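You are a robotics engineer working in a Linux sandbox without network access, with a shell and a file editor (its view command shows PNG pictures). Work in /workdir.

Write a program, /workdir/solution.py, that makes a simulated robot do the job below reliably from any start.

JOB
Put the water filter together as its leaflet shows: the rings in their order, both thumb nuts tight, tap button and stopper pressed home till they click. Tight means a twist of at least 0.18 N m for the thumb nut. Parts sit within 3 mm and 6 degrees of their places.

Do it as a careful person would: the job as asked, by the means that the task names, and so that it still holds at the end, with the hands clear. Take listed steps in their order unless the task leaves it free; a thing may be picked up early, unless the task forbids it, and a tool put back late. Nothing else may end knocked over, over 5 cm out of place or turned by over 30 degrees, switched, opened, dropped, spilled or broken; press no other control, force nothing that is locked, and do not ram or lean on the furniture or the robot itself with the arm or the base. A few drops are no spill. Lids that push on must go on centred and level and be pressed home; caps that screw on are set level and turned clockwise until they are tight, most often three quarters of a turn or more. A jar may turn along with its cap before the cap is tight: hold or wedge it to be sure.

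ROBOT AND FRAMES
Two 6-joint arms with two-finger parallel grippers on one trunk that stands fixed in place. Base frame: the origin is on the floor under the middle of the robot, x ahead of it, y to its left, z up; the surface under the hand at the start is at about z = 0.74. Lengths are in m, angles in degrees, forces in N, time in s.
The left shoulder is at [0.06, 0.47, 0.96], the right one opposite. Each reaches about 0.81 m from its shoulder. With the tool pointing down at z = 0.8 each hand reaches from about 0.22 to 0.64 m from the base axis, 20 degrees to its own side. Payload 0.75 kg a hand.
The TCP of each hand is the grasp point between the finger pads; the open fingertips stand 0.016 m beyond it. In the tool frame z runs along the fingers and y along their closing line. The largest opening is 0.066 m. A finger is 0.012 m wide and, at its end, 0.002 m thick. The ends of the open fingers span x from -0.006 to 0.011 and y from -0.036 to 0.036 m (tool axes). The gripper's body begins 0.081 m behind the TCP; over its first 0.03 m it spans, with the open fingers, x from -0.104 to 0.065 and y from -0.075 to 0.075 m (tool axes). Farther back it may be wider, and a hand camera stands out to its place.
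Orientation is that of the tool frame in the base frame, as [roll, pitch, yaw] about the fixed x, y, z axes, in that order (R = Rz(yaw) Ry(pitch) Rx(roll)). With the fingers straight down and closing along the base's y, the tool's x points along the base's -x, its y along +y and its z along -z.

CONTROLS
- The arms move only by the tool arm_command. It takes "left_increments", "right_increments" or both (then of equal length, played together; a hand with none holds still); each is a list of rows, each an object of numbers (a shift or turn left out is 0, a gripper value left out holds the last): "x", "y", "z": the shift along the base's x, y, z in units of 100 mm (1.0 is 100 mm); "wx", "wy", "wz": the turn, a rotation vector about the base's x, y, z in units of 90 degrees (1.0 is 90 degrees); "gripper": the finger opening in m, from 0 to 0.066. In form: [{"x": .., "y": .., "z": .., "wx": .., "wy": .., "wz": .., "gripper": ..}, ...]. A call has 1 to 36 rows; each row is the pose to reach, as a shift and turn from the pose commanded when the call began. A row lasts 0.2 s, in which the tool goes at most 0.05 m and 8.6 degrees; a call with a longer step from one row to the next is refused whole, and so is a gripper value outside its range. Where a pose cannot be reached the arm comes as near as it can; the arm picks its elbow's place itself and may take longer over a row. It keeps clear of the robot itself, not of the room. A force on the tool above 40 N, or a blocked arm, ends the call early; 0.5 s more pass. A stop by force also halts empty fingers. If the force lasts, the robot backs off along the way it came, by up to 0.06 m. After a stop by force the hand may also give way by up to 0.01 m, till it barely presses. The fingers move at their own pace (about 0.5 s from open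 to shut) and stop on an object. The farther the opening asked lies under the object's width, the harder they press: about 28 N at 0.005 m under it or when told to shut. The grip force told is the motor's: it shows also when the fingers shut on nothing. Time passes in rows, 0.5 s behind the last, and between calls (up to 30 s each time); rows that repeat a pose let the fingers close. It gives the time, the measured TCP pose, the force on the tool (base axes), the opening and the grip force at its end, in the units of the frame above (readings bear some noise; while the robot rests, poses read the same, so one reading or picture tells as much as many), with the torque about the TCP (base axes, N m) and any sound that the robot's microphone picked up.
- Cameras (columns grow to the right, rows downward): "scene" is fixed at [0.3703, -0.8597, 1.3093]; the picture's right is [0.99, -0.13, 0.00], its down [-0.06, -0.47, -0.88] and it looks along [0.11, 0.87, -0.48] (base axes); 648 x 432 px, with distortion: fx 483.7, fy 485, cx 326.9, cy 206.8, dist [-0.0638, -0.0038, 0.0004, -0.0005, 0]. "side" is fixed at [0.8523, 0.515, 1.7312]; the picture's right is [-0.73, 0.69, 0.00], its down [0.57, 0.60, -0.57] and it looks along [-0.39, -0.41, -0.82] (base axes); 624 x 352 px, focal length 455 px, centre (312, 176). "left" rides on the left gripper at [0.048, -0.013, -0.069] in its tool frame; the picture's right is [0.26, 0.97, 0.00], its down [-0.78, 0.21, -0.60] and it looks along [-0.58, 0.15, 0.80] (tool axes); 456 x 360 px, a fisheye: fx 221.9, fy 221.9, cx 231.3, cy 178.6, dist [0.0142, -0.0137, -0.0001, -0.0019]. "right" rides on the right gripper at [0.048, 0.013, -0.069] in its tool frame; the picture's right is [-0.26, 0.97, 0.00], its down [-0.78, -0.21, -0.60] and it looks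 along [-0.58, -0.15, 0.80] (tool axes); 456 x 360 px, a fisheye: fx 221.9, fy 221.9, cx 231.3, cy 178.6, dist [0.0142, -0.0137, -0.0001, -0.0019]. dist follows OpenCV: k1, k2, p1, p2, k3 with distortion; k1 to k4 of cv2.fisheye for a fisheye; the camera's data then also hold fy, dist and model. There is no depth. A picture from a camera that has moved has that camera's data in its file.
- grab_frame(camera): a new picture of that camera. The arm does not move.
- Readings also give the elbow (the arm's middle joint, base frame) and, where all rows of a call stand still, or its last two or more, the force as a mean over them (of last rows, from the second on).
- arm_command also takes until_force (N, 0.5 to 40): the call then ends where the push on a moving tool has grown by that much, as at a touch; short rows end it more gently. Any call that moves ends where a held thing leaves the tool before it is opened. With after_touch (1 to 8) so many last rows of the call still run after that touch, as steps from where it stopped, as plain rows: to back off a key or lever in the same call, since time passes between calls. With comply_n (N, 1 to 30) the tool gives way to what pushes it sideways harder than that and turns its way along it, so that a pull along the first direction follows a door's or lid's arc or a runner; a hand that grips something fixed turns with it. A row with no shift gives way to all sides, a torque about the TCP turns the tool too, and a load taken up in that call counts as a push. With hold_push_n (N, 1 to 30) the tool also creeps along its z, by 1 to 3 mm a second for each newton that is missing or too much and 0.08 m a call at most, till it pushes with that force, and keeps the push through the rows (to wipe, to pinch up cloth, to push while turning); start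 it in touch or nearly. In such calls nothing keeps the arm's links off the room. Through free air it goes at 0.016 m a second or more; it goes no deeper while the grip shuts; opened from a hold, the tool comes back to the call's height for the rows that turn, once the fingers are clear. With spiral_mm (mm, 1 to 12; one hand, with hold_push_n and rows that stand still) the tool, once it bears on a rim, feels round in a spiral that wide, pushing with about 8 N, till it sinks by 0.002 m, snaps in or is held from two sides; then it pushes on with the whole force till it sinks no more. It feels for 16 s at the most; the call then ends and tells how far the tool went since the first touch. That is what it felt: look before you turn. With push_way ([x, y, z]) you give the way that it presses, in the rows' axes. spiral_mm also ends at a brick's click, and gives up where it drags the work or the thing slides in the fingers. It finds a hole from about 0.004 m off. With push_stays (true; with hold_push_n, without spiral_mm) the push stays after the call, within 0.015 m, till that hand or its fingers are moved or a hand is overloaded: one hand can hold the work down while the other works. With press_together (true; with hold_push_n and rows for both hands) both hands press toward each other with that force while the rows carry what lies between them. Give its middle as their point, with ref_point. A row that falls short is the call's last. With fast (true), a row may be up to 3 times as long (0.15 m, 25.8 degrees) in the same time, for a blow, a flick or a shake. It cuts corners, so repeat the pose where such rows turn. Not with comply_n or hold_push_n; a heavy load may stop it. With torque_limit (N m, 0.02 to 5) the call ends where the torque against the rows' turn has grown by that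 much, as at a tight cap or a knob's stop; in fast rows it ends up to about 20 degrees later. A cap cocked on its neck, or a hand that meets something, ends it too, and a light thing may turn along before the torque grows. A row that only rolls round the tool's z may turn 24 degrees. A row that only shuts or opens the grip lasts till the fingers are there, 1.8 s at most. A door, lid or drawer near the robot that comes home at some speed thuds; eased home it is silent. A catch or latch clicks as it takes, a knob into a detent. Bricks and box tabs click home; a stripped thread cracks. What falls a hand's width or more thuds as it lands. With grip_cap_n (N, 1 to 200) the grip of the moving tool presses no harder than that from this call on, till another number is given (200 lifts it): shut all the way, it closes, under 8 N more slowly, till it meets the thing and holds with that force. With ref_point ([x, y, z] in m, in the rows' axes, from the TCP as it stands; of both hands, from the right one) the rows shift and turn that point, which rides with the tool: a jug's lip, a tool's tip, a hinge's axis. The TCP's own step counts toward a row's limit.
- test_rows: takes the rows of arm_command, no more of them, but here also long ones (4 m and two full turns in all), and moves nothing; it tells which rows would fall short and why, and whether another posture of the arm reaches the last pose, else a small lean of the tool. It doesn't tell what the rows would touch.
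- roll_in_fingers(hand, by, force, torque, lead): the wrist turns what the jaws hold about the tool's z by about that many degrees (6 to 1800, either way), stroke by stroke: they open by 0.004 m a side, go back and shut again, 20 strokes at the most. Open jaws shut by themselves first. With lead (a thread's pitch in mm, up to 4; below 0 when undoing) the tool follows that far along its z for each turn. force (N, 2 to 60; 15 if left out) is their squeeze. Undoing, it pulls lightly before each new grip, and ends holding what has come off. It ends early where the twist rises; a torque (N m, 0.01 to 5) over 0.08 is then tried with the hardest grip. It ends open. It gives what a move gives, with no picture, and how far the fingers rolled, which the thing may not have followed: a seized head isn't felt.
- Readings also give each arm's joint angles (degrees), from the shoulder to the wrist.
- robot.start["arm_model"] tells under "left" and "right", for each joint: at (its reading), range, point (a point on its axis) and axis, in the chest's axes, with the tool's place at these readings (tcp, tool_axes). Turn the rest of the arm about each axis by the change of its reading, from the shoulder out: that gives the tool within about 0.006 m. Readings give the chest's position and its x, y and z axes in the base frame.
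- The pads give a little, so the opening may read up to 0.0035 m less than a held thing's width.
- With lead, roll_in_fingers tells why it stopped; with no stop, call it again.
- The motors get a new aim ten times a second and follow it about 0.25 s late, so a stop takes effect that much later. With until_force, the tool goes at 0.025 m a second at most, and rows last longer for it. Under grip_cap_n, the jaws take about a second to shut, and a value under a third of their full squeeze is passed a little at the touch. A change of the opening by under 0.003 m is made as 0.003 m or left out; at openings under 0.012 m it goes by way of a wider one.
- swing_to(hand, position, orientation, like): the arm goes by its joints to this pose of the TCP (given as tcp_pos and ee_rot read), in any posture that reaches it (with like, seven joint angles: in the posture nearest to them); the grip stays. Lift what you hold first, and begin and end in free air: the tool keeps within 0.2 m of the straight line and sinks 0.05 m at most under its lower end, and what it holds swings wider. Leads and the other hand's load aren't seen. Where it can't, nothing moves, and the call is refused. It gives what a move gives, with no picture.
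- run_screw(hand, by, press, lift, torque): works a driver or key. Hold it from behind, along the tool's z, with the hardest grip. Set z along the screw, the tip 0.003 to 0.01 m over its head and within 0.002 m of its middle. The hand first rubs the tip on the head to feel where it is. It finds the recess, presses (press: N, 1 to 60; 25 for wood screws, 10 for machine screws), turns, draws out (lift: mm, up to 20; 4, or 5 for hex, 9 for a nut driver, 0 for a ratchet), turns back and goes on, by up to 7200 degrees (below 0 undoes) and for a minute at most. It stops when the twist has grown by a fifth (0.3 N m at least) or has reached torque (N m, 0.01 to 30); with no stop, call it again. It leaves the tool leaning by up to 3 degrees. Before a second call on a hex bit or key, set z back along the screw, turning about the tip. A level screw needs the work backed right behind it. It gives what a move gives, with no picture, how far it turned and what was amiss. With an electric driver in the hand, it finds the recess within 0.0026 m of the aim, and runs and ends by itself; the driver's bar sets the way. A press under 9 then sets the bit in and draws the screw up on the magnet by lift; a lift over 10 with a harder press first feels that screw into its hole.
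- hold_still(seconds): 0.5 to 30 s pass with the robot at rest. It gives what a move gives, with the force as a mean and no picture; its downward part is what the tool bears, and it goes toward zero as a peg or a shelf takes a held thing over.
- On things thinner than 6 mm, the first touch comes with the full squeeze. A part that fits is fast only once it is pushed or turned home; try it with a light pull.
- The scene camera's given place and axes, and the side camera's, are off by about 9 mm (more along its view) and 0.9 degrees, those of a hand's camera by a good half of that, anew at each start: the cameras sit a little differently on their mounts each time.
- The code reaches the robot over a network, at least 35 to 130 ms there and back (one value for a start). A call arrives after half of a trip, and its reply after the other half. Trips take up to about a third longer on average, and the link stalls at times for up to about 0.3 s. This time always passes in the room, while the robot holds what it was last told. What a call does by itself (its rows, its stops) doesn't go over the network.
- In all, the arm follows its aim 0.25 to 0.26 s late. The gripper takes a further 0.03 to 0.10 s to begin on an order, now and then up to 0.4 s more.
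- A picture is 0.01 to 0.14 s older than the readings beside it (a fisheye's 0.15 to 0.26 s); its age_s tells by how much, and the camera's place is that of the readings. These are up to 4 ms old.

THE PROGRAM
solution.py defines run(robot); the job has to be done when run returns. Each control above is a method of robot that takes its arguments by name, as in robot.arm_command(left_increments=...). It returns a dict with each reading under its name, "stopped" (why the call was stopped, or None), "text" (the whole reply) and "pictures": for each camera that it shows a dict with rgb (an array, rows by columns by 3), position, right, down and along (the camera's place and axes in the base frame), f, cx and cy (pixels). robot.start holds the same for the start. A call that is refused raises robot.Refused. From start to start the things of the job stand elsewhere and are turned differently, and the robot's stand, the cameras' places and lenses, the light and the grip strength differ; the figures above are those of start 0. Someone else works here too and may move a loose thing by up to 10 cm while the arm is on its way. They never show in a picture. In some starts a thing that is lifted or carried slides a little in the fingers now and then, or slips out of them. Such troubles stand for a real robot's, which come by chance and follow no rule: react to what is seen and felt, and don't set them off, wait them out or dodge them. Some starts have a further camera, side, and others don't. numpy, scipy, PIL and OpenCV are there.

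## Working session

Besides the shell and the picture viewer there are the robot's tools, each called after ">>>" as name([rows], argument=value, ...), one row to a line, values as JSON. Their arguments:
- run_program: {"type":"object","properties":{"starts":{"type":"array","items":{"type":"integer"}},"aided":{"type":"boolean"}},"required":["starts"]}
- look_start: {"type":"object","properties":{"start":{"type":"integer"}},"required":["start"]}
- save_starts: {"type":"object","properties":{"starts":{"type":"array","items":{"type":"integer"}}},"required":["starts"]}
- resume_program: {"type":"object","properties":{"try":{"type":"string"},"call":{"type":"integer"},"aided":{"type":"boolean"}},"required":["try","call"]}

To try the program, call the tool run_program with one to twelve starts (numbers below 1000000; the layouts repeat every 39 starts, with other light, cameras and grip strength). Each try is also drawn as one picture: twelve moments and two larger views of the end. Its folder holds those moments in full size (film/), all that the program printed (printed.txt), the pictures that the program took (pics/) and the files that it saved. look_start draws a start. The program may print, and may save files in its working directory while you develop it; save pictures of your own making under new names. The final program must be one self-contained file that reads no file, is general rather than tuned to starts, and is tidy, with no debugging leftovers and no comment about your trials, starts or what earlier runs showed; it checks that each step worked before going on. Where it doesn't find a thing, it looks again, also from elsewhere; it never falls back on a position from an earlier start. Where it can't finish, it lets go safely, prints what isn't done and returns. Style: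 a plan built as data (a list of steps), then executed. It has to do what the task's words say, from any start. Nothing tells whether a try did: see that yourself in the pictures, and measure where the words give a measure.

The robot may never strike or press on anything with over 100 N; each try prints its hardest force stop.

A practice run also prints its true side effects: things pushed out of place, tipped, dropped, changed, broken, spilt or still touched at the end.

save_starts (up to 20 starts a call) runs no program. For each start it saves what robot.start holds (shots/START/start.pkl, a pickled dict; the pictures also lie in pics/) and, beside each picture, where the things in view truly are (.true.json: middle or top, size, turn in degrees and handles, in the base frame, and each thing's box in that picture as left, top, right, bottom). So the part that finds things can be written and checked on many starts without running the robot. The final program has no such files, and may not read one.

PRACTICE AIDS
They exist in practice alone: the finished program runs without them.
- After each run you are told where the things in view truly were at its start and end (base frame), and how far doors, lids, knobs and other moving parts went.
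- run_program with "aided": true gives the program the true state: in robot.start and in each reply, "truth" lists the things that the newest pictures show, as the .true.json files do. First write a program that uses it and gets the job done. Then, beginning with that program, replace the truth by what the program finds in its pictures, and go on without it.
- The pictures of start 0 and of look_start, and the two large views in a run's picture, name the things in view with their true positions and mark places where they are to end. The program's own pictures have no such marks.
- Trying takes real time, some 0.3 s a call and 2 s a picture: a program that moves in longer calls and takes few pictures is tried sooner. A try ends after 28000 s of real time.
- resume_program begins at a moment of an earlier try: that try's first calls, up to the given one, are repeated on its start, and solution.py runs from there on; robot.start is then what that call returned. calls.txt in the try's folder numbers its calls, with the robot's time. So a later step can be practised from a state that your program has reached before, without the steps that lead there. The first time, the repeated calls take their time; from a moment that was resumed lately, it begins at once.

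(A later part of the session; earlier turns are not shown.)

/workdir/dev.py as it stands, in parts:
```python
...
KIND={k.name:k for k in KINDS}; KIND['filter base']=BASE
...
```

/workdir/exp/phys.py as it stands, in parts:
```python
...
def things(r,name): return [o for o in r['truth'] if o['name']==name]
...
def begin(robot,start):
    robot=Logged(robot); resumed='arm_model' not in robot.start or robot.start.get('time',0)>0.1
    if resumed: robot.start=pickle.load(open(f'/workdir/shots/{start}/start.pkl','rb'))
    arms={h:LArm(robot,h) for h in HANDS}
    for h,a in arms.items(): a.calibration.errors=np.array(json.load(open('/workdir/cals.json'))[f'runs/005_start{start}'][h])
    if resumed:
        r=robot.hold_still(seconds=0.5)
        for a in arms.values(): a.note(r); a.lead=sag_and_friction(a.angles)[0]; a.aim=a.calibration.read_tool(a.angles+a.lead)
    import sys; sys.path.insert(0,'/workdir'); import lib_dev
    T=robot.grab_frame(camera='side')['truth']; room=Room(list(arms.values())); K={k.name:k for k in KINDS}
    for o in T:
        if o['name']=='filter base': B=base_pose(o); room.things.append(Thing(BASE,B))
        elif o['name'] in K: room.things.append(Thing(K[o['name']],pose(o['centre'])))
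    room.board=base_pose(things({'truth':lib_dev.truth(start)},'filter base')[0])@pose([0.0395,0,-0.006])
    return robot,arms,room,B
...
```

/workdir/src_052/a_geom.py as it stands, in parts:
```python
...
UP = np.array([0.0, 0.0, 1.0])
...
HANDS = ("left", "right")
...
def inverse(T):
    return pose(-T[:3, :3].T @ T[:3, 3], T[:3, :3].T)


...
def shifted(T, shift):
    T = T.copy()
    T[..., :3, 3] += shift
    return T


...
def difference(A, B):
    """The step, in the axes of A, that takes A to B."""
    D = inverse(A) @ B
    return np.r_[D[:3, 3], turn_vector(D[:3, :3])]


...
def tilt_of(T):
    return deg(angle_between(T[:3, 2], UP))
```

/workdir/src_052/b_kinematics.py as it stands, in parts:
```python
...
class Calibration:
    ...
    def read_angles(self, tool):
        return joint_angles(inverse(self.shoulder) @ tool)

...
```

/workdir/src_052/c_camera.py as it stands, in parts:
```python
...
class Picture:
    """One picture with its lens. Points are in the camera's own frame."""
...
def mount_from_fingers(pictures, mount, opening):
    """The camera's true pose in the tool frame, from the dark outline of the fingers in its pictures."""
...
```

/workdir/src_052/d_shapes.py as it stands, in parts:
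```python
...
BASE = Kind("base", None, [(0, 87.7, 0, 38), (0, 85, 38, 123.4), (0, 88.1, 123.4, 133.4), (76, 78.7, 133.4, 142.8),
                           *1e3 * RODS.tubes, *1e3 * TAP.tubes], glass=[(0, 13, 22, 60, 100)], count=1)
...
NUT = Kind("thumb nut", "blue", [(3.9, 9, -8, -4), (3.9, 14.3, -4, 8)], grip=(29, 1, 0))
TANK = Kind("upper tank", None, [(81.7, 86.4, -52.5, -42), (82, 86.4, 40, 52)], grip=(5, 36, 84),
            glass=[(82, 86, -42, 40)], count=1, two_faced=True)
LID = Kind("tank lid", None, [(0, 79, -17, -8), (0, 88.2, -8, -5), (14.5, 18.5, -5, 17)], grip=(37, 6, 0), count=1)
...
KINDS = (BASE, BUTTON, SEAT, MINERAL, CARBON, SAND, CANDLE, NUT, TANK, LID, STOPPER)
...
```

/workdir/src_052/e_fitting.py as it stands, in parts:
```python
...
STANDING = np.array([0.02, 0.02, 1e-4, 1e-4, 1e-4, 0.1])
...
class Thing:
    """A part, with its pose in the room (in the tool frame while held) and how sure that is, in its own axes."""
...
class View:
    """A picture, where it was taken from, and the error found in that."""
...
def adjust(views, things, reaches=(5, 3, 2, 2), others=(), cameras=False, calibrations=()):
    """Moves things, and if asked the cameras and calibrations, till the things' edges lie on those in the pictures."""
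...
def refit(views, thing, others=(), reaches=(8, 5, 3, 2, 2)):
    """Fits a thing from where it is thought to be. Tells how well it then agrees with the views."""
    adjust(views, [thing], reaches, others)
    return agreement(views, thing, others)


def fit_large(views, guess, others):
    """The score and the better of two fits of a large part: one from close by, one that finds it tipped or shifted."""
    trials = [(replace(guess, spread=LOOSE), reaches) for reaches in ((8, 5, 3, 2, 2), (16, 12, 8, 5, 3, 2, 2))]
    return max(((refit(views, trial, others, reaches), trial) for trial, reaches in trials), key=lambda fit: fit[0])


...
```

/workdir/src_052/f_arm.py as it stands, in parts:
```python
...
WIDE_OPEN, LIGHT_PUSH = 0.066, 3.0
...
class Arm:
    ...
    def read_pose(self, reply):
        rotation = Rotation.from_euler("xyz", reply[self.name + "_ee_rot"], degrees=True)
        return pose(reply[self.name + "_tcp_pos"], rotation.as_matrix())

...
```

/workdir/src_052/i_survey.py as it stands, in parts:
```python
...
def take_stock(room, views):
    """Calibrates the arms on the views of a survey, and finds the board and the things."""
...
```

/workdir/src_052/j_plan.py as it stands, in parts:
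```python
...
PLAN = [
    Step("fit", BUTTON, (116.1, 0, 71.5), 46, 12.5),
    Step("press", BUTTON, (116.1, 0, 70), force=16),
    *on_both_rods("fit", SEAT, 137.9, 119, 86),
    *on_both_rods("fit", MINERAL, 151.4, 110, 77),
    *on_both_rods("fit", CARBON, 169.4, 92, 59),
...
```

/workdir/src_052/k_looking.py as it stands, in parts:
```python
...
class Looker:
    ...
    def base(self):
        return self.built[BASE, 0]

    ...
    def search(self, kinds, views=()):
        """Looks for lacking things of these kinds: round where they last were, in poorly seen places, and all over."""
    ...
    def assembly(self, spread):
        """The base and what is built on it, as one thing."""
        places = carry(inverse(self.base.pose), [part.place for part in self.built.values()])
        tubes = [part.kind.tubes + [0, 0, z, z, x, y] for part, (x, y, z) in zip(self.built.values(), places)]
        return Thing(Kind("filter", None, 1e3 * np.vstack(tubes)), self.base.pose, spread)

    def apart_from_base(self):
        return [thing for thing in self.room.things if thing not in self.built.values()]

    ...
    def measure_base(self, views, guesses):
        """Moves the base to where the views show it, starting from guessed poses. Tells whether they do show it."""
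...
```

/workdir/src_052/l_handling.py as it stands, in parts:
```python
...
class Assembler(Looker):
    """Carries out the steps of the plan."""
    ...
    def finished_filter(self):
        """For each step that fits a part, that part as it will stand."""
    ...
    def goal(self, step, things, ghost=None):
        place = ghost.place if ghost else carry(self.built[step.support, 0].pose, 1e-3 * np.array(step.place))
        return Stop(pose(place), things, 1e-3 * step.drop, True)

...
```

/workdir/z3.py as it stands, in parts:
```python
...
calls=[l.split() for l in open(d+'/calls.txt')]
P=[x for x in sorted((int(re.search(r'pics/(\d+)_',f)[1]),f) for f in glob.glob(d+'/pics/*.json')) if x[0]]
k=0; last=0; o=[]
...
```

View /workdir/v/a.png

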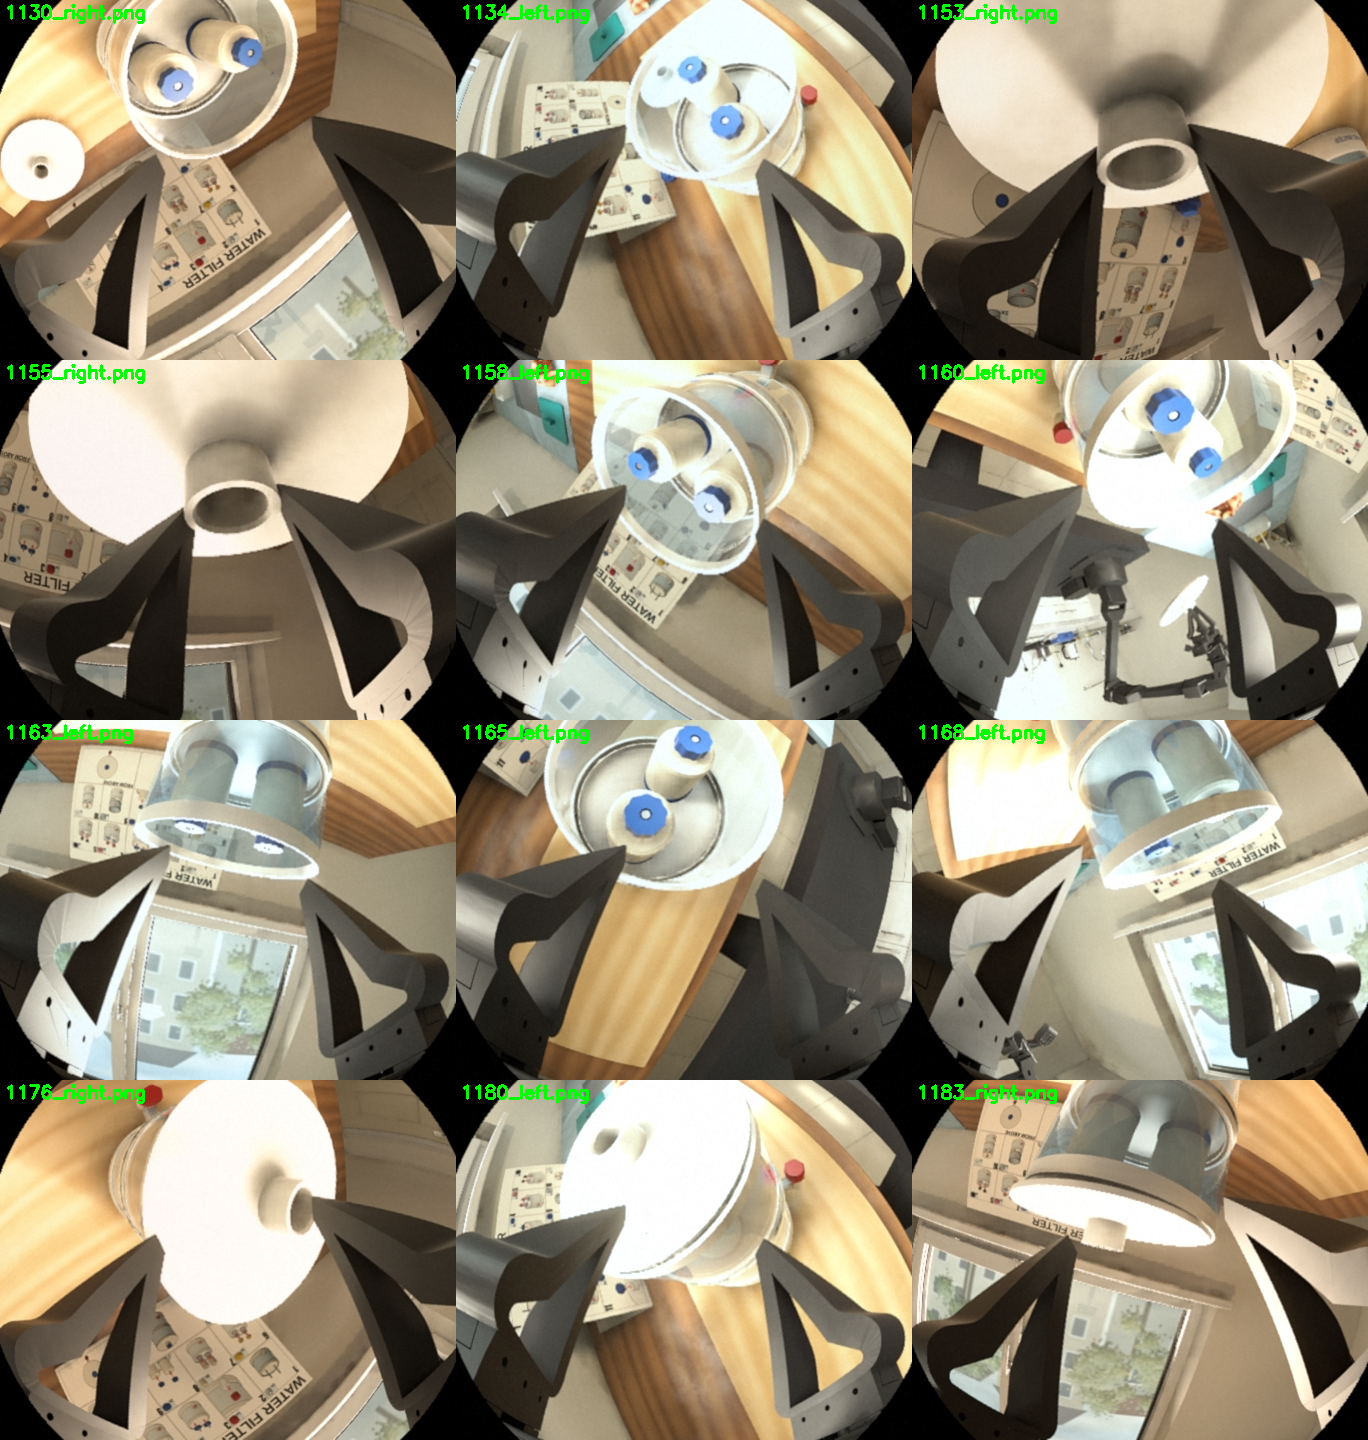

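```bash
cd /workdir && for r in 048 049 050 051 052; do echo $r $(find runs/${r}_* -maxdepth 1 -printf '%TT\n' | cut -c1-8 | sort | sed -n '1p;$p'); done; ls -lt --time-style=+%T *.py v/* | head -40 | awk '{print $6,$7}' | tr '\n' ' '; echo; sed -n '1104,1114p' runs/052_start377/calls.txt; cat src/f_arm.py
```

```text
048 00:00:00 16:48:18
049 00:00:00 18:18:51
050 00:00:00 19:19:56
051 00:00:00 20:43:01
052 00:00:00 21:53:46
22:06:41 v/a.png 20:50:01 final_052.py 20:48:56 z16.py 20:48:05 solution.py 20:47:27 z15.py 20:47:27 edit3.py 20:46:57 z14.py 20:46:46 z13.py 20:46:31 v/321.png 20:46:30 v/356.png 20:46:30 v/239.png 20:46:28 z12.py 20:46:03 edit2.py 20:44:51 z9.py 20:44:40 z11.py 20:44:04 z10.py 19:31:11 edit1.py 19:29:43 z8.py 19:25:09 z7.py 19:24:38 z6.py 19:23:37 z5.py 19:22:46 z4.py 19:22:00 z3.py 18:20:13 final_049.py 18:20:04 z2.py 18:19:44 z1.py 16:54:12 e3.py 16:53:21 e2.py 16:53:02 e1.py 16:50:41 t13.py 14:58:21 dry.py 14:55:27 dry2.py 14:41:48 coll.py 14:41:39 t12.py 14:40:54 y9.py 13:09:03 t11.py 13:06:18 t10.py 13:06:18 summ.py 13:03:46 q13.py 13:03:33 q12.py 
1104 2219.3 s arm_command
1105 2219.5 s grab_frame
1106 2224.2 s arm_command
1107 2228.1 s arm_command
1108 2233.4 s arm_command
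1109 2234.4 s arm_command
1110 2235.9 s arm_command
1111 2237.3 s arm_command
1112 2240.4 s arm_command
1113 2240.6 s grab_frame
1114 2244.7 s arm_command
# ---------------------------------------------------------------- moving an arm

WIDE_OPEN, LIGHT_PUSH = 0.066, 3.0
# The joints are springs with dry friction that grows with their load.
LINK_WEIGHTS = (16.0, 10.0, 4.0)
SAG = np.radians([0.0, 0.205, 0.18, 0.55, 0.45, 0.0])
GIVE = np.radians([0.44, 0.205, 0.18, 0.9, 0.8, 2.8])
STICTION = np.radians([0.26, 0.11, 0.11, 0.1, 0.08, 0.27])
DRAG = np.radians([0.0, 0.1, 0.1, 0.0, 0.0, 0.0])


class Trouble(Exception):
    """A step did not work out."""


class Stopped(Trouble):
    """A move ended early."""


def sag_and_friction(angles, push=(0.0, 0.0, 0.0)):
    """How far a command has to lead each joint to bear the arm and a push at the tool, and how much more to move it."""
    *frames, tool = joint_frames(angles)
    ends = [T[:3, 3] for T in (frames[1], frames[2], frames[4], tool)]
    levers = [weight * (end - start) for weight, start, end in zip(LINK_WEIGHTS, ends, ends[1:])]
    weight = np.array([T[:3, axis] @ np.cross(sum(levers[first:], np.zeros(3)), UP)
                       for T, axis, first in zip(frames, JOINT_AXES, (0, 0, 1, 2, 2, 3))])
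    load = np.dot(push, jacobian(angles)[:3])
    return SAG * weight + GIVE * load, STICTION + DRAG * abs(weight + load)


def straight_path(start, goal, step, turn_step=5.0):
    """Evenly spaced poses on the line from start (left out) to goal."""
    shift, vector = goal[:3, 3] - start[:3, 3], turn_vector(goal[:3, :3] @ start[:3, :3].T)
    count = max(1, math.ceil(norm(shift) / step), math.ceil(deg(norm(vector)) / turn_step))
    return np.array([pose(start[:3, 3] + part * shift, turn(part * vector) @ start[:3, :3])
                     for part in np.arange(1, count + 1) / count])


def joint_path(postures, step=0.03, turn_step=6.5):
    """Postures along the joints' straight way through the given ones (the first left out), a row apart."""
    path = []
    for start, end in zip(postures, postures[1:]):
        tools = joint_frames(np.linspace(start, end, 9))[-1]
        shift = norm(np.diff(tools[:, :3, 3], axis=0), axis=1).max()
        swing = Rotation.from_matrix(tools[1:, :3, :3] @ np.swapaxes(tools[:-1, :3, :3], 1, 2)).magnitude().max()
        count = math.ceil(max(8 * shift / step, deg(8 * swing) / turn_step, deg(abs(end - start).max()) / 10, 1e-3))
        path.extend(np.linspace(start, end, count + 1)[1:])


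class Arm:
    """One arm, moved in true poses. It keeps track of its command (the aim) and of how far that leads each joint."""

    def __init__(self, robot, name):
        self.robot, self.name = robot, name
        start = robot.start
        shoulder = np.add(start["chest position"], start["arm_model"][name]["point"][1])
        mount = inverse(self.read_pose(start)) @ Picture(start["pictures"][name]).read_pose
        self.calibration = Calibration(shoulder, mount)
        self.held, self.clicked = None, False
        self.note(start)
        self.take_aim_at_rest()

    def take_aim_at_rest(self):
        """Takes the aim to be the one that holds the arm where it is."""
        self.lead = sag_and_friction(self.angles)[0]
        self.aim, self.aim_checks = self.calibration.read_tool(self.angles + self.lead), 0

    def read_pose(self, reply):
        rotation = Rotation.from_euler("xyz", reply[self.name + "_ee_rot"], degrees=True)
        return pose(reply[self.name + "_tcp_pos"], rotation.as_matrix())

    def note(self, reply):
        self.reply = reply
        self.angles = self.calibration.read_angles(self.read_pose(reply))
        self.opening = reply[self.name + "_opening"]
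        self.clicked |= "snap" in str(reply.get("heard"))

    @property
    def tool(self):
        return self.calibration.tool(self.angles)

    @property
    def leeway(self):
        """How far a move may go into barred postures: at least as far as the arm is in them now."""
        return max(LEEWAY, rad(1) - comfort(self.angles))

    def holds(self, kind):
        """Whether the shut fingers are kept apart as by a part of that kind; their pads give a little."""
        return self.opening > 0.7 * kind.width - 0.0028

    def row(self, aim, grip):
        shift, vector = aim[:3, 3] - self.aim[:3, 3], turn_vector(aim[:3, :3] @ self.aim[:3, :3].T)
        row = dict(zip(("x", "y", "z", "wx", "wy", "wz"), np.r_[shift / 0.1, vector / rad(90)].round(6).tolist()))
        return row if grip is None else {**row, "gripper": float(np.clip(grip, 0, WIDE_OPEN))}

    def send(self, aims, grip=None, **options):
        """Plays aims as rows."""
        path = np.vstack([straight_path(start, end, 0.045, 8.5) for start, end in zip([self.aim, *aims], aims)])
        for batch in np.array_split(path, math.ceil(len(path) / 36)):
            rows = [self.row(aim, grip) for aim in batch]
            self.note(self.robot.arm_command(**{self.name + "_increments": rows}, **options))
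            self.aim = batch[-1]
            if self.reply["stopped"]:
                self.take_aim_at_rest()
                raise Stopped(f"the {self.name} arm was stopped: {self.reply['stopped']}")

    def follow(self, postures, grip=None, push=(0.0, 0.0, 0.0), checks=2, **options):
        """Goes through the postures, leading each joint by its sag and friction.

        In free air the aim is checked at the end, and a miss is made up for."""
        if comfort(postures).min() < -self.leeway:
            raise Trouble(f"the {self.name} arm cannot go that way")
        last, run = self.angles, np.zeros(6)
        for batch in np.array_split(postures, math.ceil(len(postures) / 28)):
            aims = []
            for posture in batch:
                sag, friction = sag_and_friction(posture, push)
                self.lead = (self.lead + 12 * (posture - last)).clip(sag - friction, sag + friction)
                run = np.where(run * (posture - last) < 0, 0, run) + posture - last
                aims.append(self.calibration.read_tool(posture + self.lead))
                last = posture
            self.send(aims + aims[-1:] * 2, grip, **options)
        if checks and self.check_aim(last + self.lead, abs(run) > rad(1.5)) > 0.003:
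            self.follow(postures[-1:], checks=checks - 1)

    def check_aim(self, aimed, sliding):
        """Corrects the aim as it is believed to stand, by where the joints have come to rest. Tells by how much."""
        sag, friction = sag_and_friction(self.angles)
        lead = np.where(sliding, self.lead, (aimed - self.angles).clip(sag - friction, sag + friction))
        step = difference(self.aim, self.calibration.read_tool(self.angles + lead))
        self.aim_checks = 1 if norm(step[:3]) > 0.006 else min(self.aim_checks + 1, 4)
        self.aim = nudged(self.aim, step / self.aim_checks)
        return norm(step[:3]) / self.aim_checks

    def go_straight(self, goal, step=0.015, **options):
        self.follow(self.calibration.angles(straight_path(self.tool, goal, step)), **options)

    def creep(self, aim, rows, way=-UP):
        """Creeps along a way for so many rows, pushing lightly. Tells how far it went."""
        before, start = self.angles, self.tool
        self.send([aim] * rows, hold_push_n=LIGHT_PUSH, push_way=way.tolist())
        went = (self.tool - start)[:3, 3] @ way
        sag, friction = sag_and_friction(self.angles, LIGHT_PUSH * way * (rows > 2 and went < 0.008))
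        self.lead = (self.lead + 12 * (self.angles - before)).clip(sag - friction, sag + friction)
        crept = (self.calibration.read_tool(self.angles + self.lead) - self.aim)[:3, 3] @ way
        self.aim, self.aim_checks = shifted(self.aim, crept * way), 1
        return went

    def close_in(self, goal, point, way=-UP):
        """Creeps the last stretch to a goal while the wrist, which sticks least, steers a point of the tool.

        Tells how far short of the goal it has been held up."""
        high, low = shifted(goal, -0.03 * way), shifted(goal, -0.02 * way)
        approach = np.vstack([straight_path(self.tool, high, 0.01), straight_path(high, low, 0.004)])
        self.follow(self.calibration.angles(approach))
        self.send([turned_about(self.aim, self.calibration.shoulder[:3, 3], -self.lead[0] * UP)])
        self.lead[0], progress, across = 0.0, [1.0], np.eye(3) - np.outer(way, way)
        while True:
            miss = carry(goal, point) - carry(self.tool, point)
            if miss @ way < 0.001 or sum(progress[-4:]) < 0.001 or len(progress) > 40:
                return miss @ way
            steering = np.linalg.pinv(-across @ skew(self.tool[:3, :3] @ (point + WRIST_TO_TCP * UP)), 0.4)
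            vector = 0.8 * steering @ miss * (norm(across @ miss) > 4e-4)
            aim = turned_about(self.aim, carry(self.aim, -WRIST_TO_TCP * UP), vector)
            progress.append(self.creep(aim, 1 if miss @ way < 0.007 else 2, way))

    def lower(self, height):
        """Creeps down till the tool is at a height or rests on something. Tells how far above that height it is."""
        for _ in range(12):
            left = self.tool[2, 3] - height
            if left < 0.001 or self.creep(self.aim, 8 if left > 0.012 else 5) < 0.0012:
                break
        return self.tool[2, 3] - height

    def relax(self):
        """Takes back any push, so that the tool stays where it is when the fingers open."""
        self.lead = sag_and_friction(self.angles)[0]
        self.send([self.calibration.read_tool(self.angles + self.lead)] * 2)

        self.send([self.aim] * 3, opening)

    def look(self):
        picture = Picture(self.robot.grab_frame(camera=self.name)["pictures"][self.name])
        return View(picture, self.calibration, self.angles, self.opening)
```

>>> save_starts(starts=[377])

```text
shots/377: start.pkl, pics/000_scene.true.json, pics/000_right.true.json, pics/000_left.true.json, pics/000_side.true.json
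```

```bash
cd /workdir && cat runs/052_start377/pics/1176_right.json; echo; cat dry.py; sed -n 1,60p src/c_camera.py; cat src/h_grasps.py
```

```text
{"position": [0.4134, -0.1726, 1.1047], "right": [0.2797, 0.7777, 0.5629], "down": [0.7714, -0.5311, 0.3504], "along": [0.5715, 0.3363, -0.7485], "f": 221.9, "cx": 231.3, "cy": 178.6, "fy": 221.9, "dist": [0.0142, -0.0137, -0.0001, -0.0019], "model": "fisheye", "age_s": 0.209}
from t6 import *
import io, contextlib
LAY=pickle.load(open('layouts.pkl','rb')); ROOMS=sorted(int(f[6:-4]) for f in glob.glob('rooms/*.pkl'))
far=lambda p: math.hypot(p[0]-0.06,abs(p[1])-0.47)
run.__globals__["ATTEMPTS"]=3
def synth(seed):
    r=np.random.default_rng(seed); n=r.choice(ROOMS); room=make(n); B=room.board
    def rel(m): return [(KIND[k],inverse(LAY[m]['board'])@p) for k,p,_,_ in LAY[m]['things']]
    def some(kind,side):
        c=sorted([p for k,p in rel(r.integers(39)) if k is kind],key=lambda p:p[1,3]); p=B@c[side]
        return Thing(kind,shifted(p,np.r_[r.normal(0,0.004,2),0]))
    room.things=[]
    for kind in (BASE,TANK,LID)+tuple(k for k in KINDS if k not in (BASE,TANK,LID)):
        for side in range(kind.count):
            for tries in range(500):
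                t=some(kind,side)
                if kind is BASE and r.random()<0.15: t.pose=t.pose@spun(math.pi/2*r.integers(1,4))
                P=carry(t.pose,kind.rims[:,:3])
                if t.place[0]>0.205 and far(t.place)<0.728 and (kind is not BASE or far(carry(t.pose,[0.116,0,0]))<0.715) and P[:,0].max()<0.73 and room.backdrop.query(P[:,:2])[0].min()>0.01 and abs(room.ground_distance(P).min())<0.004 and all(norm(o.place[:2]-t.place[:2])>o.kind.radius+kind.radius+0.008 and o.kind.distance(carry(inverse(o.pose),P)).min()>0.01 for o in room.things): break
            else: return synth(seed+100000)
            room.things.append(t)
    return room,n
EV=[]
class DArm(Arm):
    def __init__(s,a): s.name,s.calibration=a.name,a.calibration; s.angles=REST*MIRROR[a.name]; s.opening=WIDE_OPEN; s.held=None; s.clicked=True; s.reply={}; s.want=0
    def follow(s,postures,grip=None,**k):
        if comfort(postures).min()<-s.leeway: raise Trouble(f"the {s.name} arm cannot go that way")
        s.angles=postures[-1]; s.opening=s.opening if grip is None else grip
    def close_in(s,goal,point,way=-UP):
        s.follow(s.calibration.angles(np.vstack([straight_path(s.tool,shifted(goal,-0.03*way),0.01),straight_path(shifted(goal,-0.03*way),goal,0.004)]))); return 0
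    def lower(s,h):
        if s.held: h=max(h,s.tool[2,3]-max(ROOM.ground_distance(carry(s.tool@s.held.pose,s.held.kind.rims[:,:3])).min(),0))
        s.go_straight(shifted(s.tool,(h-s.tool[2,3])*UP)); return 0
    def relax(s): pass
    def set_grip(s,o): s.opening=o or s.want
    def look(s): return View(None,s.calibration,s.angles,s.opening)
class Dry(Assembler):
    def __init__(s,robot):
        s.room=ROOM; s.arms=ROOM.arms=[DArm(a) for a in ROOM.arms]; s.built={(BASE,0):ROOM.things[0]}; s.last_seen=[]
    def survey(s): pass
    def search(s,*a): pass
    def search_on_things(s,*a): pass
    def clicked(s): return True
    def confirm(s,arm,thing): arm.want=thing.kind.width-0.001; return np.zeros(3)
    def see_in_hand(s,arm,view): pass
    def see_nut(s,arm,nut): pass
    def base_stands(s,v): return True
    def find_base_again(s): s.look_at(carry(s.base.pose,[0.03,0,0.19]),0.12,1)
    def inspect(s,t):
        if t not in ROOM.things: return None
        n=len(s.look_at(t.place+t.kind.top*UP,0.035+t.kind.radius))
        if n<2: EV.append(f'views{n}:{t.kind.name[:6]}')
        t.doubted=False; return t
    def check(s,step,part,v): part.pose=s.goal(step,[]).pose
    def stroke(s,arm,nut,count):
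        if not hasattr(nut,'n'): nut.n=1; EV.append(f'st{count*4+4}')
        return 2,True
    def pick(s,t,m):
        if m.cost>5: EV.append(f'c{m.cost:.0f}:{t.kind.name[:6]}')
        super().pick(t,m)
    def set_down(s,a,st): EV.append('S'+a.held.kind.name[:4]); return super().set_down(a,st)
    def draw_base(s): EV.append('D'); super().draw_base()
_T=Trouble.__init__
def _t(s,m): EV.append('X('+m.replace('the ','')+')'); _T(s,m)
Trouble.__init__=_t
if __name__=='__main__':
    run.__globals__["Assembler"]=Dry
    for s in sys.argv[1:]:
        ROOM,n=synth(int(s)); EV.clear(); t0=time.time(); b=ROOM.things[0].pose; head=f"{s} L{n} base{b[:2,3].round(2)}{deg(math.atan2(b[1,0],b[0,0])):.0f}"
        o=io.StringIO()
        with contextlib.redirect_stdout(o): run(types.SimpleNamespace(Refused=KeyboardInterrupt))
        o=o.getvalue().strip(); print(head,'OK' if o=='The filter is put together.' else 'FAIL '+o[:90],' '.join(EV[:24]),f'{time.time()-t0:.0f}s',flush=True)
# ---------------------------------------------------------------- cameras

PINCH = np.array([0.003, 0.0, 0.011])
# A finger in the tool frame, y counted outward from its pad: three outline edges, and two convex blocks.
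FINGER_EDGES = 1e-3 * np.array([[[8.3, 2.9, 13.5], [13.8, 15.0, -14.6]],
                                [[5.3, 0.1, 15.9], [-0.1, 0.0, 15.6]],
                                [[-2.7, 0.2, 13.3], [-23.2, 6.1, -42.2]]])
FINGER_BLOCKS = [1e-3 * np.array(corners) for corners in (
    [[7.4, 0, 16], [-1.9, 0, 15.6], [7.8, 1.9, 16], [-1.9, 1.9, 15.6], [-28.2, 7.6, -57], [-28.2, 27, -42],
     [19.7, 27, -42], [21.5, 8, -57], [-28.2, 8, -80], [-28.2, 27, -80], [21, 27, -80], [21, 8, -80]],
    [[x, y, z] for y in (6, 27) for x, z in ((15, -38), (25, -45), (29, -52), (28, -60), (21, -68), (10, -60))])]
FINGER_PLANES = [np.unique(ConvexHull(corners).equations.round(6), axis=0) for corners in FINGER_BLOCKS]

COLOURS = {
    "blue": lambda r, g, b: ((b - r) / b - 0.05) / 0.2,
    "red": lambda r, g, b: np.minimum(((r - g) / r - 0.04 - 0.0022 * (245 - r).clip(0, 100)) / 0.1,
                                      ((b - g) / r + 0.12) / 0.08),
    "yellow": lambda r, g, b: ((g - b - 1.2 * (r - g).clip(0)) / g - 0.15) / 0.15,
    "black": lambda r, g, b: np.minimum((165 - r) / 50, (0.37 - abs(r - b) / r) / 0.1),
    "white": lambda r, g, b: np.minimum((b - 80) / 40, (0.3 - abs(r - b) / r) / 0.15),
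}
TINTS = ("blue", "red", "yellow", "black")


class Picture:
    """One picture with its lens. Points are in the camera's own frame."""

    def __init__(self, data):
        self.rgb = np.asarray(data["rgb"], np.uint8)
        self.height, self.width = self.rgb.shape[:2]
        self.focal = np.array([data["f"], data.get("fy", data["f"])], float)
        self.centre = np.array([data["cx"], data["cy"]], float)
        self.fisheye = data.get("model") == "fisheye"
        self.dist = np.asarray(data.get("dist", np.zeros(5)), float)
        axes = np.column_stack([data["right"], data["down"], data["along"]])
        self.read_pose = pose(data["position"], Rotation.from_matrix(axes).as_matrix())
        self.smooth = cv2.GaussianBlur(self.rgb.astype(np.float32), (0, 0), 0.7)
        self.likenesses = {}

    def project(self, P):
        P = np.asarray(P, float)
        k = self.dist
        if self.fisheye:
            r = np.hypot(P[..., 0], P[..., 1]) + 1e-12
            a = np.minimum(np.arctan2(r, P[..., 2]), 1.35)
            s = a * a
            xy = P[..., :2] * (a * (1 + s * (k[0] + s * (k[1] + s * (k[2] + s * k[3])))) / r)[..., None]
        else:
            x, y = np.moveaxis(np.clip(P[..., :2] / np.maximum(P[..., 2:], 1e-6), -1.1, 1.1), -1, 0)
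            s = x * x + y * y
            gain = 1 + s * (k[0] + s * (k[1] + s * k[4]))
            xy = np.stack([x * gain + 2 * k[2] * x * y + k[3] * (s + 2 * x * x),
                           y * gain + k[2] * (s + 2 * y * y) + 2 * k[3] * x * y], -1)
        return xy * self.focal + self.centre

    def rays(self, pixels):
        pixels = np.asarray(pixels, float).reshape(-1, 1, 2)
        K = np.array([[self.focal[0], 0, self.centre[0]], [0, self.focal[1], self.centre[1]], [0, 0, 1]])
        undistort = cv2.fisheye.undistortPoints if self.fisheye else cv2.undistortPoints
        xy = undistort(pixels, K, self.dist).reshape(-1, 2)
# ---------------------------------------------------------------- choosing grasps

FINGERS_DOWN = np.diag([-1.0, 1.0, -1.0])
SPINS = np.array([spun(angle) for angle in np.radians(np.arange(0, 360, 12))])
HEADINGS = np.radians(np.arange(0, 360, 45))
HEADROOM, NUT_HEADROOM = 0.045, 0.035
STROKE_STEP = 4


def grasp_pose(kind, lean, rise=0.0, side=0, askew=0.0, spin=0.0):
    """The tool in a part's frame, leaning from its axis by so many degrees and closing across it, squarely or askew."""
    R = turn(rad(spin) * UP) @ turn([rad(askew), 0, 0]) @ turn([0, -rad(lean), 0]) @ FINGERS_DOWN
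    height = kind.grip_height + rise * min(max(2 * math.cos(rad(lean)), -1), 1)
    return pose([0, side * kind.grip_radius, height] - R @ PINCH, R)


def square_grasps(kind):
    """The proper ways to hold a kind of part, and what each costs."""
    choices = [(lean, rise, side) for lean in range(-174, 180, 6) for rise in (0, 0.002, 0.004)
               for side in ((-1, 1) if kind.grip_radius else (0,))]
    lean, rise, _ = np.array(choices).T
    costs = np.sin(np.radians(lean)) ** 2 + 3 * (rise / kind.top) ** 2 + 60 * rise + 0.7 * (lean < 0)
    return np.array([grasp_pose(kind, *choice) for choice in choices]), costs


def gap_for(kind, narrow=False):
    return min(kind.width + (0.009 if narrow else 0.016), WIDE_OPEN)


def way_back(tools):
    """The steepest way out from between open fingers."""
    across = tools[..., :3, 1]
    way = UP - across * across[..., 2:]
    return way / norm(way, axis=-1, keepdims=True)


@dataclass
class Stop:
    """A pose where a part lies or is to go, what stands around, and how far above it the way has to be clear."""
    pose: np.ndarray
    things: list
    headroom: float = HEADROOM
    final: bool = False


@dataclass
class Move:
    """Which arm picks a part up, with which pose of the tool, how awkward that is, and where it takes the part."""
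    arm: Arm
    tool: np.ndarray
    cost: float
    stop: Stop


def rate_tools(room, arm, tools, kind, stop, spare=0.0005):
    """A cost for each pose of the tool at a stop, infinite if it or the way up from it is out of reach or blocked."""
    cost = np.where(tools[:, 2, 2] < -0.3, 0.0, np.inf)
    least = np.full(len(tools), 0.01)
    things = [*stop.things, Thing(kind, stop.pose)]
    ways = np.tile(UP, (len(tools), 1)) if stop.final else way_back(tools)
    for height in (0, stop.headroom, 0.4 * stop.headroom):
        index = np.flatnonzero(np.isfinite(cost))
        postures = arm.calibration.angles(shifted(tools[index], height * ways[index]))
        clearance = room.clearance(arm, postures, gap_for(kind, stop.final), things=things, wary=True)
        least[index] = np.minimum(least[index], clearance)
        cost[index] = np.where(least[index] > spare, np.maximum(cost[index], room.strain(postures)), np.inf)
    return cost + 3 * np.exp(-least.clip(spare) / 0.002)


def rate_grasps(room, grasps, kind, stop):
    """For each arm and grasp, the best pose of the tool round the part's axis at a stop, and its cost."""
    tools = (stop.pose @ SPINS)[None] @ grasps[:, None]
    costs = np.array([rate_tools(room, arm, tools.reshape(-1, 4, 4), kind, stop).reshape(tools.shape[:2])
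                      for arm in room.arms])
    return tools[np.arange(len(grasps)), costs.argmin(2)], costs.min(2)


def awkward_grasps(room, kind, stop):
    """Grasps for a part in a tight spot, found by trying many and varying the best, and what each costs."""
    dice = np.random.default_rng(0)
    low, high = np.array([[-200, 0, 0, -90, -20], [200, 0.007, 0, 90, 380]])
    choices = dice.uniform(low, high, (12000, 5))
    for scatter in ([6, 0.002, 0, 10, 10], [3, 0.001, 0, 5, 5], [2, 0.0005, 0, 3, 3], [0] * 5):
        grasps = np.array([grasp_pose(kind, *choice) for choice in choices])
        costs = 1 + 200 * choices[:, 1] + 3 * np.sin(np.radians(2 * choices[:, 3])) ** 2
        rated = [rate_tools(room, arm, stop.pose @ grasps, kind, stop, -0.05) for arm in room.arms]
        best = np.argsort(costs + np.min(rated, axis=0))[:20]
        choices = np.vstack([choices[best], dice.normal(np.repeat(choices[best], 40, axis=0), scatter).clip(low, high)])
    return grasps[best], costs[best]


def ways_to_grip(room, kind, stop):
    """The grasps that take a part at a stop, square ones if they will do, with the tool's poses and the costs."""
    grasps, grasp_costs = square_grasps(kind)
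    tools, costs = rate_grasps(room, grasps, kind, stop)
    if costs.min() > 3 and kind.radius < 0.03:
        grasps, grasp_costs = map(np.concatenate, zip((grasps, grasp_costs), awkward_grasps(room, kind, stop)))
        tools, costs = rate_grasps(room, grasps, kind, stop)
    return grasps, tools, costs + grasp_costs


def within_reach(room, kind, stop):
    return np.isfinite(rate_grasps(room, square_grasps(kind)[0], kind, stop)[1]).sum() > 3


def free_places(room, kind, things, count=5):
    """Places on the board, far apart, with room for a part and for the fingers round it."""
    places = carry(room.board, [[x, y, 0] for x in np.linspace(-0.125, 0.125, 11) for y in np.linspace(-0.4, 0.4, 33)])
    gaps = np.min([norm(other.place[:2] - places[:, :2], axis=1) - other.kind.radius - 0.04 * (other.kind is BASE)
                   for other in things], axis=0) - kind.radius
    merit = gaps.clip(max=0.045) - 0.1 * abs(places[:, 0] - 0.39) - 0.04 * abs(abs(places[:, 1]) - 0.18)
    merit[gaps <= 0.008] = -1
    chosen = []
    while len(chosen) < count and merit.max() > -1:
        chosen.append(places[merit.argmax()])
        merit[norm(places - chosen[-1], axis=1) < 0.11] = -1
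    return chosen


def plan_move(room, thing, goal):
    """The first move that takes a part towards its goal, if any: right there, or to a place to regrasp it."""
    kind, others = thing.kind, room.around(thing)
    grasps, grasp_costs = square_grasps(kind)
    stops = [Stop(thing.pose, others), goal]
    tools, costs = zip(*(rate_grasps(room, grasps, kind, stop) for stop in stops))
    sideways = [slanted(90, heading) for heading in HEADINGS if kind.radius < 0.03]
    for axes, enough in (([], 10), ([UP], 19), (sideways, np.inf)) if np.isfinite(costs[0]).any() else ():
        stops += [Stop(lying(kind, place, axis, BOARD), others)
                  for axis in axes for place in free_places(room, kind, others)]
        costs = [*costs, *(rate_grasps(room, grasps, kind, stop)[1] for stop in stops[len(costs):])]
        moves = np.array(costs)[:, None] + np.array(costs) + grasp_costs
        to_go, towards = dijkstra(np.nan_to_num(moves.min((2, 3)) + 3, posinf=0), indices=1, return_predecessors=True)
        if to_go[0] < enough:
            arm, grasp = divmod(moves[0, towards[0]].argmin(), len(grasps))
            return Move(room.arms[arm], tools[0][arm, grasp], costs[0][arm, grasp], stops[towards[0]])
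    return None


def plan_fetch(room, thing, places, others):
    """A move that takes a part to one of the places, gripped askew if need be. None if there is none."""
    kind, tilt = thing.kind, tilt_of(thing.pose)
    axes = [UP] if tilt < 60 else [-UP] if tilt > 150 else [slanted(90, heading) for heading in HEADINGS]
    grasps, tools, costs = ways_to_grip(room, kind, Stop(thing.pose, room.around(thing)))
    few = np.argsort(costs.min(0))[:20]
    best, least = None, np.inf
    for rank, place in enumerate(places):
        for stop in (Stop(lying(kind, place, axis, BOARD), others) for axis in axes):
            totals = costs[:, few] + rate_grasps(room, grasps[few], kind, stop)[1] + 0.5 * rank
            if totals.min() < least:
                arm, grasp = divmod(totals.argmin(), len(few))
                best, least = Move(room.arms[arm], tools[arm, few[grasp]], costs[arm, few[grasp]], stop), totals.min()
    return best


def find_blocker(room, thing):
    """The thing that keeps the hand from a part most; of equal ones the smallest."""
    others = room.around(thing)
    near = sorted(others, key=lambda other: other.kind.distance(carry(inverse(other.pose), thing.place)))[:3]
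    stops = [Stop(thing.pose, [other for other in others if other is not blocker]) for blocker in near]
    costs = [ways_to_grip(room, thing.kind, stop)[2].min() + 5 * blocker.kind.extent
             for stop, blocker in zip(stops, near)]
    return near[np.argmin(costs)]


def plan_stroke(room, nut, things):
    """The arm, if any, and the tool's poses for the longest clockwise turn that a nut can be given, leaning little."""
    best, most = (None, []), 0.0
    upright = nut.pose @ np.array([spun(-angle) for angle in np.radians(np.arange(0, 720, STROKE_STEP))])
    for arm in room.arms:
        for lean in range(-60, 78, 6):
            tools = upright @ grasp_pose(NUT, lean, 0.001)
            postures = arm.calibration.angles(tools)
            clear = room.clearance(arm, postures[:len(tools) // 2], gap_for(NUT, True), things=things) > 0.002
            smooth = np.r_[True, np.nan_to_num(abs(np.diff(postures, axis=0)).max(1), nan=9) < rad(12)]
            for margin, worth in ((rad(9), 1.0), (rad(3), 0.6)):
                fine = np.tile(clear, 2) & smooth & (comfort(postures) > margin)
                first, end = max(np.flatnonzero(np.diff(np.r_[0, fine, 0])).reshape(-1, 2), key=np.ptp, default=(0, 0))
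                middle = (first + end) // 2
                effort = 1 + abs(lean) / 60 + 0.1 * (lean < 0) + 0.1 * room.strain(postures[[middle]])[0]
                merit = worth * min(end - first, 60) / effort
                if (end - first >= 8 and merit > most
                        and comfort(arm.calibration.angles(shifted(tools[middle], NUT_HEADROOM * UP))) > 0):
                    best, most = (arm, tools[max(first, middle - 30):min(end, middle + 30)]), merit
    return best


# ---------------------------------------------------------------- choosing viewpoints

VIEW_POSES = np.array([pose(rotation=turn_onto(UP, slanted(lean, heading)) @ FINGERS_DOWN) @ spin for spin in SPINS[::3]
                       for lean in (0, 18, 36, 52) for heading in np.radians(np.arange(0, 360, 30 if lean else 360))])


def viewpoint(room, arm, point, distance, views=()):
    """The cost and the posture of the best look at a point, about so far before the fingers and from a new side."""
    farther = np.repeat([1.0, 1.6, 2.6], len(VIEW_POSES))
    tools = np.tile(VIEW_POSES, (3, 1, 1))
    tools[:, :3, 3] = point - 0.012 * tools[:, :3, 0] - distance * farther[:, None] * tools[:, :3, 2]
    postures = arm.calibration.angles(tools)
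    clear = room.clearance(arm, postures, WIDE_OPEN) > 0.014
    if not clear.any():
        return np.inf, None
    postures, eyes = postures[clear], (tools[clear] @ arm.calibration.mount())[:, :3, 3]
    ways = (eyes - point) / norm(eyes - point, axis=1, keepdims=True)
    cost = (room.strain(postures) + 0.2 * abs(postures - arm.angles).max(1) + 3 * np.log(farther[clear])
            + ((np.arccos(ways[:, 2]) - rad(35)) / rad(25)) ** 2)
    for thing in room.around():
        for corner in carry(inverse(thing.pose), point + CORNERS):
            if 0.003 < thing.kind.distance(corner) < 0.25 and norm(thing.place - point) > 0.01:
                cost += 2 * (thing.kind.depth(corner, carry(inverse(thing.pose), eyes)) > 0)
    for view in views:
        cost += 5 * np.exp(-(np.arccos((ways @ unit(view.camera()[:3, 3] - point)).clip(-1, 1)) / rad(40)) ** 2)
    return cost.min(), postures[cost.argmin()]
```

```bash
cd /workdir && cat > r1.py <<'E'
from dev import *
import json,re
def load(run,start):
    st=pickle.load(open(f'shots/{start}/start.pkl','rb'))
    rob=types.SimpleNamespace(start=st); w=Assembler(rob); V={}
    for f in sorted(glob.glob(f'{run}/pics/*.json'),key=lambda f:int(re.search(r'pics/(\d+)_',f)[1])):
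        n=int(re.search(r'pics/(\d+)_',f)[1]); h=f.split('_')[-1][:-5]
        if n and h in HANDS: V[n]=(h,f)
    def view(n,opening=WIDE_OPEN):
        h,f=V[n]; j=json.load(open(f)); j['rgb']=cv2.imread(f[:-4]+'png')[...,::-1]; p=Picture(j)
        c=w.arms[HANDS.index(h)].calibration
        v=View(p,c,c.read_angles(p.read_pose@inverse(c.read_mount)),opening); v.n=n; return v
    return w,V,view
def surveyed(run,start):
    w,V,view=load(run,start); cache=f'/tmp/sv_{start}.pkl'; N=sorted(V)
    cals=[a.calibration for a in w.arms]
    if not os.path.exists(cache):
        views=[view(n) for n in N[:24]]
        for c in cals:
            own=[v for v in views if v.calibration is c]
            c.expected[12:]=c.errors[12:]=difference(c.read_mount,mount_from_fingers([v.picture for v in own],c.read_mount,WIDE_OPEN))
        take_stock(w.room,views); views+=[view(n) for n in N[24:32]]
        adjust(views,w.room.things,(4,3,2,2),cameras=True,calibrations=cals)
        pickle.dump(([c.errors for c in cals],[(t.kind.name,t.pose) for t in w.room.things],w.room.board,w.room.backdrop),open(cache,'wb'))
    E,T,w.room.board,w.room.backdrop=pickle.load(open(cache,'rb'))
    for c,e in zip(cals,E): c.errors=e.copy()
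    w.room.things=[Thing(KIND[k],p) for k,p in T]; w.built[BASE,0]=w.room.things[0]
    return w,V,view
def build(w,upto):
    keep=[t for t in w.room.things if t.kind is BASE or KINDS.index(t.kind)>KINDS.index(upto)]
    for step,g in w.finished_filter().items():
        if KINDS.index(g.kind)<=KINDS.index(upto):
            if g.kind is NUT: g.pose=shifted(g.pose,-0.007*UP)
            w.built[step.slot]=g; keep.append(g)
    w.room.things=keep
import types,os
if __name__=='__main__':
    w,V,view=surveyed('runs/052_start377',377); print(w.base.place*1e3)
    build(w,TANK); w.room.things=[t for t in w.room.things if t.kind is not LID]
    def scores(vs,others):
        a=w.assembly(STANDING); s=refit(vs,a,others); return f'{s:.2f} {((a.pose-w.base.pose)[:3,3]*1e3).round(1)}'
    vs=[view(n) for n in (1158,1160,1163,1165,1168)]
    print('no lid yet',scores(vs,w.apart_from_base())); w.measure_base(vs,[w.base.pose]); print(w.base.place*1e3)
    step=PLAN[-3]; goal=w.goal(step,[]).pose
    for ns in ((1176,1180,1183,1186,1189),(1244,1247,1250,1253,1256),(1312,1315,1318,1322,1326)):
        vs=[view(n) for n in ns]; s,lid=fit_large(vs,Thing(LID,goal),w.room.things)
        print(ns,'lid unknown',scores(vs,w.apart_from_base()),'| lid fit',round(s,2),((lid.pose-goal)[:3,3]*1e3).round(1),round(tilt_of(lid.pose),1),'| lid known',scores(vs,w.apart_from_base()+[lid]),'| ghost',scores(vs,w.apart_from_base()+[Thing(LID,goal)]))
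    for ns in ((1130,1134),(1158,1160),(1163,1165),(1158,1160,1163,1165,1168)):
        vs=[view(n) for n in ns]; s,lid=fit_large(vs,Thing(LID,goal),w.room.things)
        print(ns,'NO LID there: lid fit',round(s,2),((lid.pose-goal)[:3,3]*1e3).round(1),round(tilt_of(lid.pose),1),'| ghost',scores(vs,w.apart_from_base()+[Thing(LID,goal)]))
E
timeout 400 python r1.py
```

```text
[479.85 -71.23 751.75]
no lid yet 0.50 [-0.  -1.3  0.3]
[479.81 -72.51 752.06]
(1176, 1180, 1183, 1186, 1189) lid unknown 0.18 [-0.   0.   0.3] | lid fit 0.53 [ 1.  -6.4  3.5] 3.9 | lid known 0.45 [ 0.1 -0.1  0.2] | ghost 0.45 [-0.1 -0.1  0.3]
(1244, 1247, 1250, 1253, 1256) lid unknown 0.14 [-0.  -0.2  0.3] | lid fit 0.57 [ 1.2 -6.4  3.3] 3.9 | lid known 0.42 [ 0.2 -0.3  0.2] | ghost 0.40 [ 0.1 -0.2  0.1]
(1312, 1315, 1318, 1322, 1326) lid unknown 0.14 [0.  0.2 0.2] | lid fit 0.52 [ 0.9 -6.4  3.7] 4.0 | lid known 0.39 [ 0.2 -0.   0.1] | ghost 0.37 [0.  0.1 0.2]
(1130, 1134) NO LID there: lid fit 0.26 [ 2.  -0.5 -2.1] 4.5 | ghost 0.46 [-0.2 -0.5  0. ]
(1158, 1160) NO LID there: lid fit 0.26 [-0.1 -1.4 -0.4] 2.9 | ghost 0.49 [-0.3  0.1  0. ]
(1163, 1165) NO LID there: lid fit 0.33 [ 2.7 -1.  -5. ] 1.5 | ghost 0.56 [0.  0.3 0. ]
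(1158, 1160, 1163, 1165, 1168) NO LID there: lid fit 0.27 [ 0.2 -2.2 -2.4] 1.5 | ghost 0.52 [0.  0.4 0.2]
```

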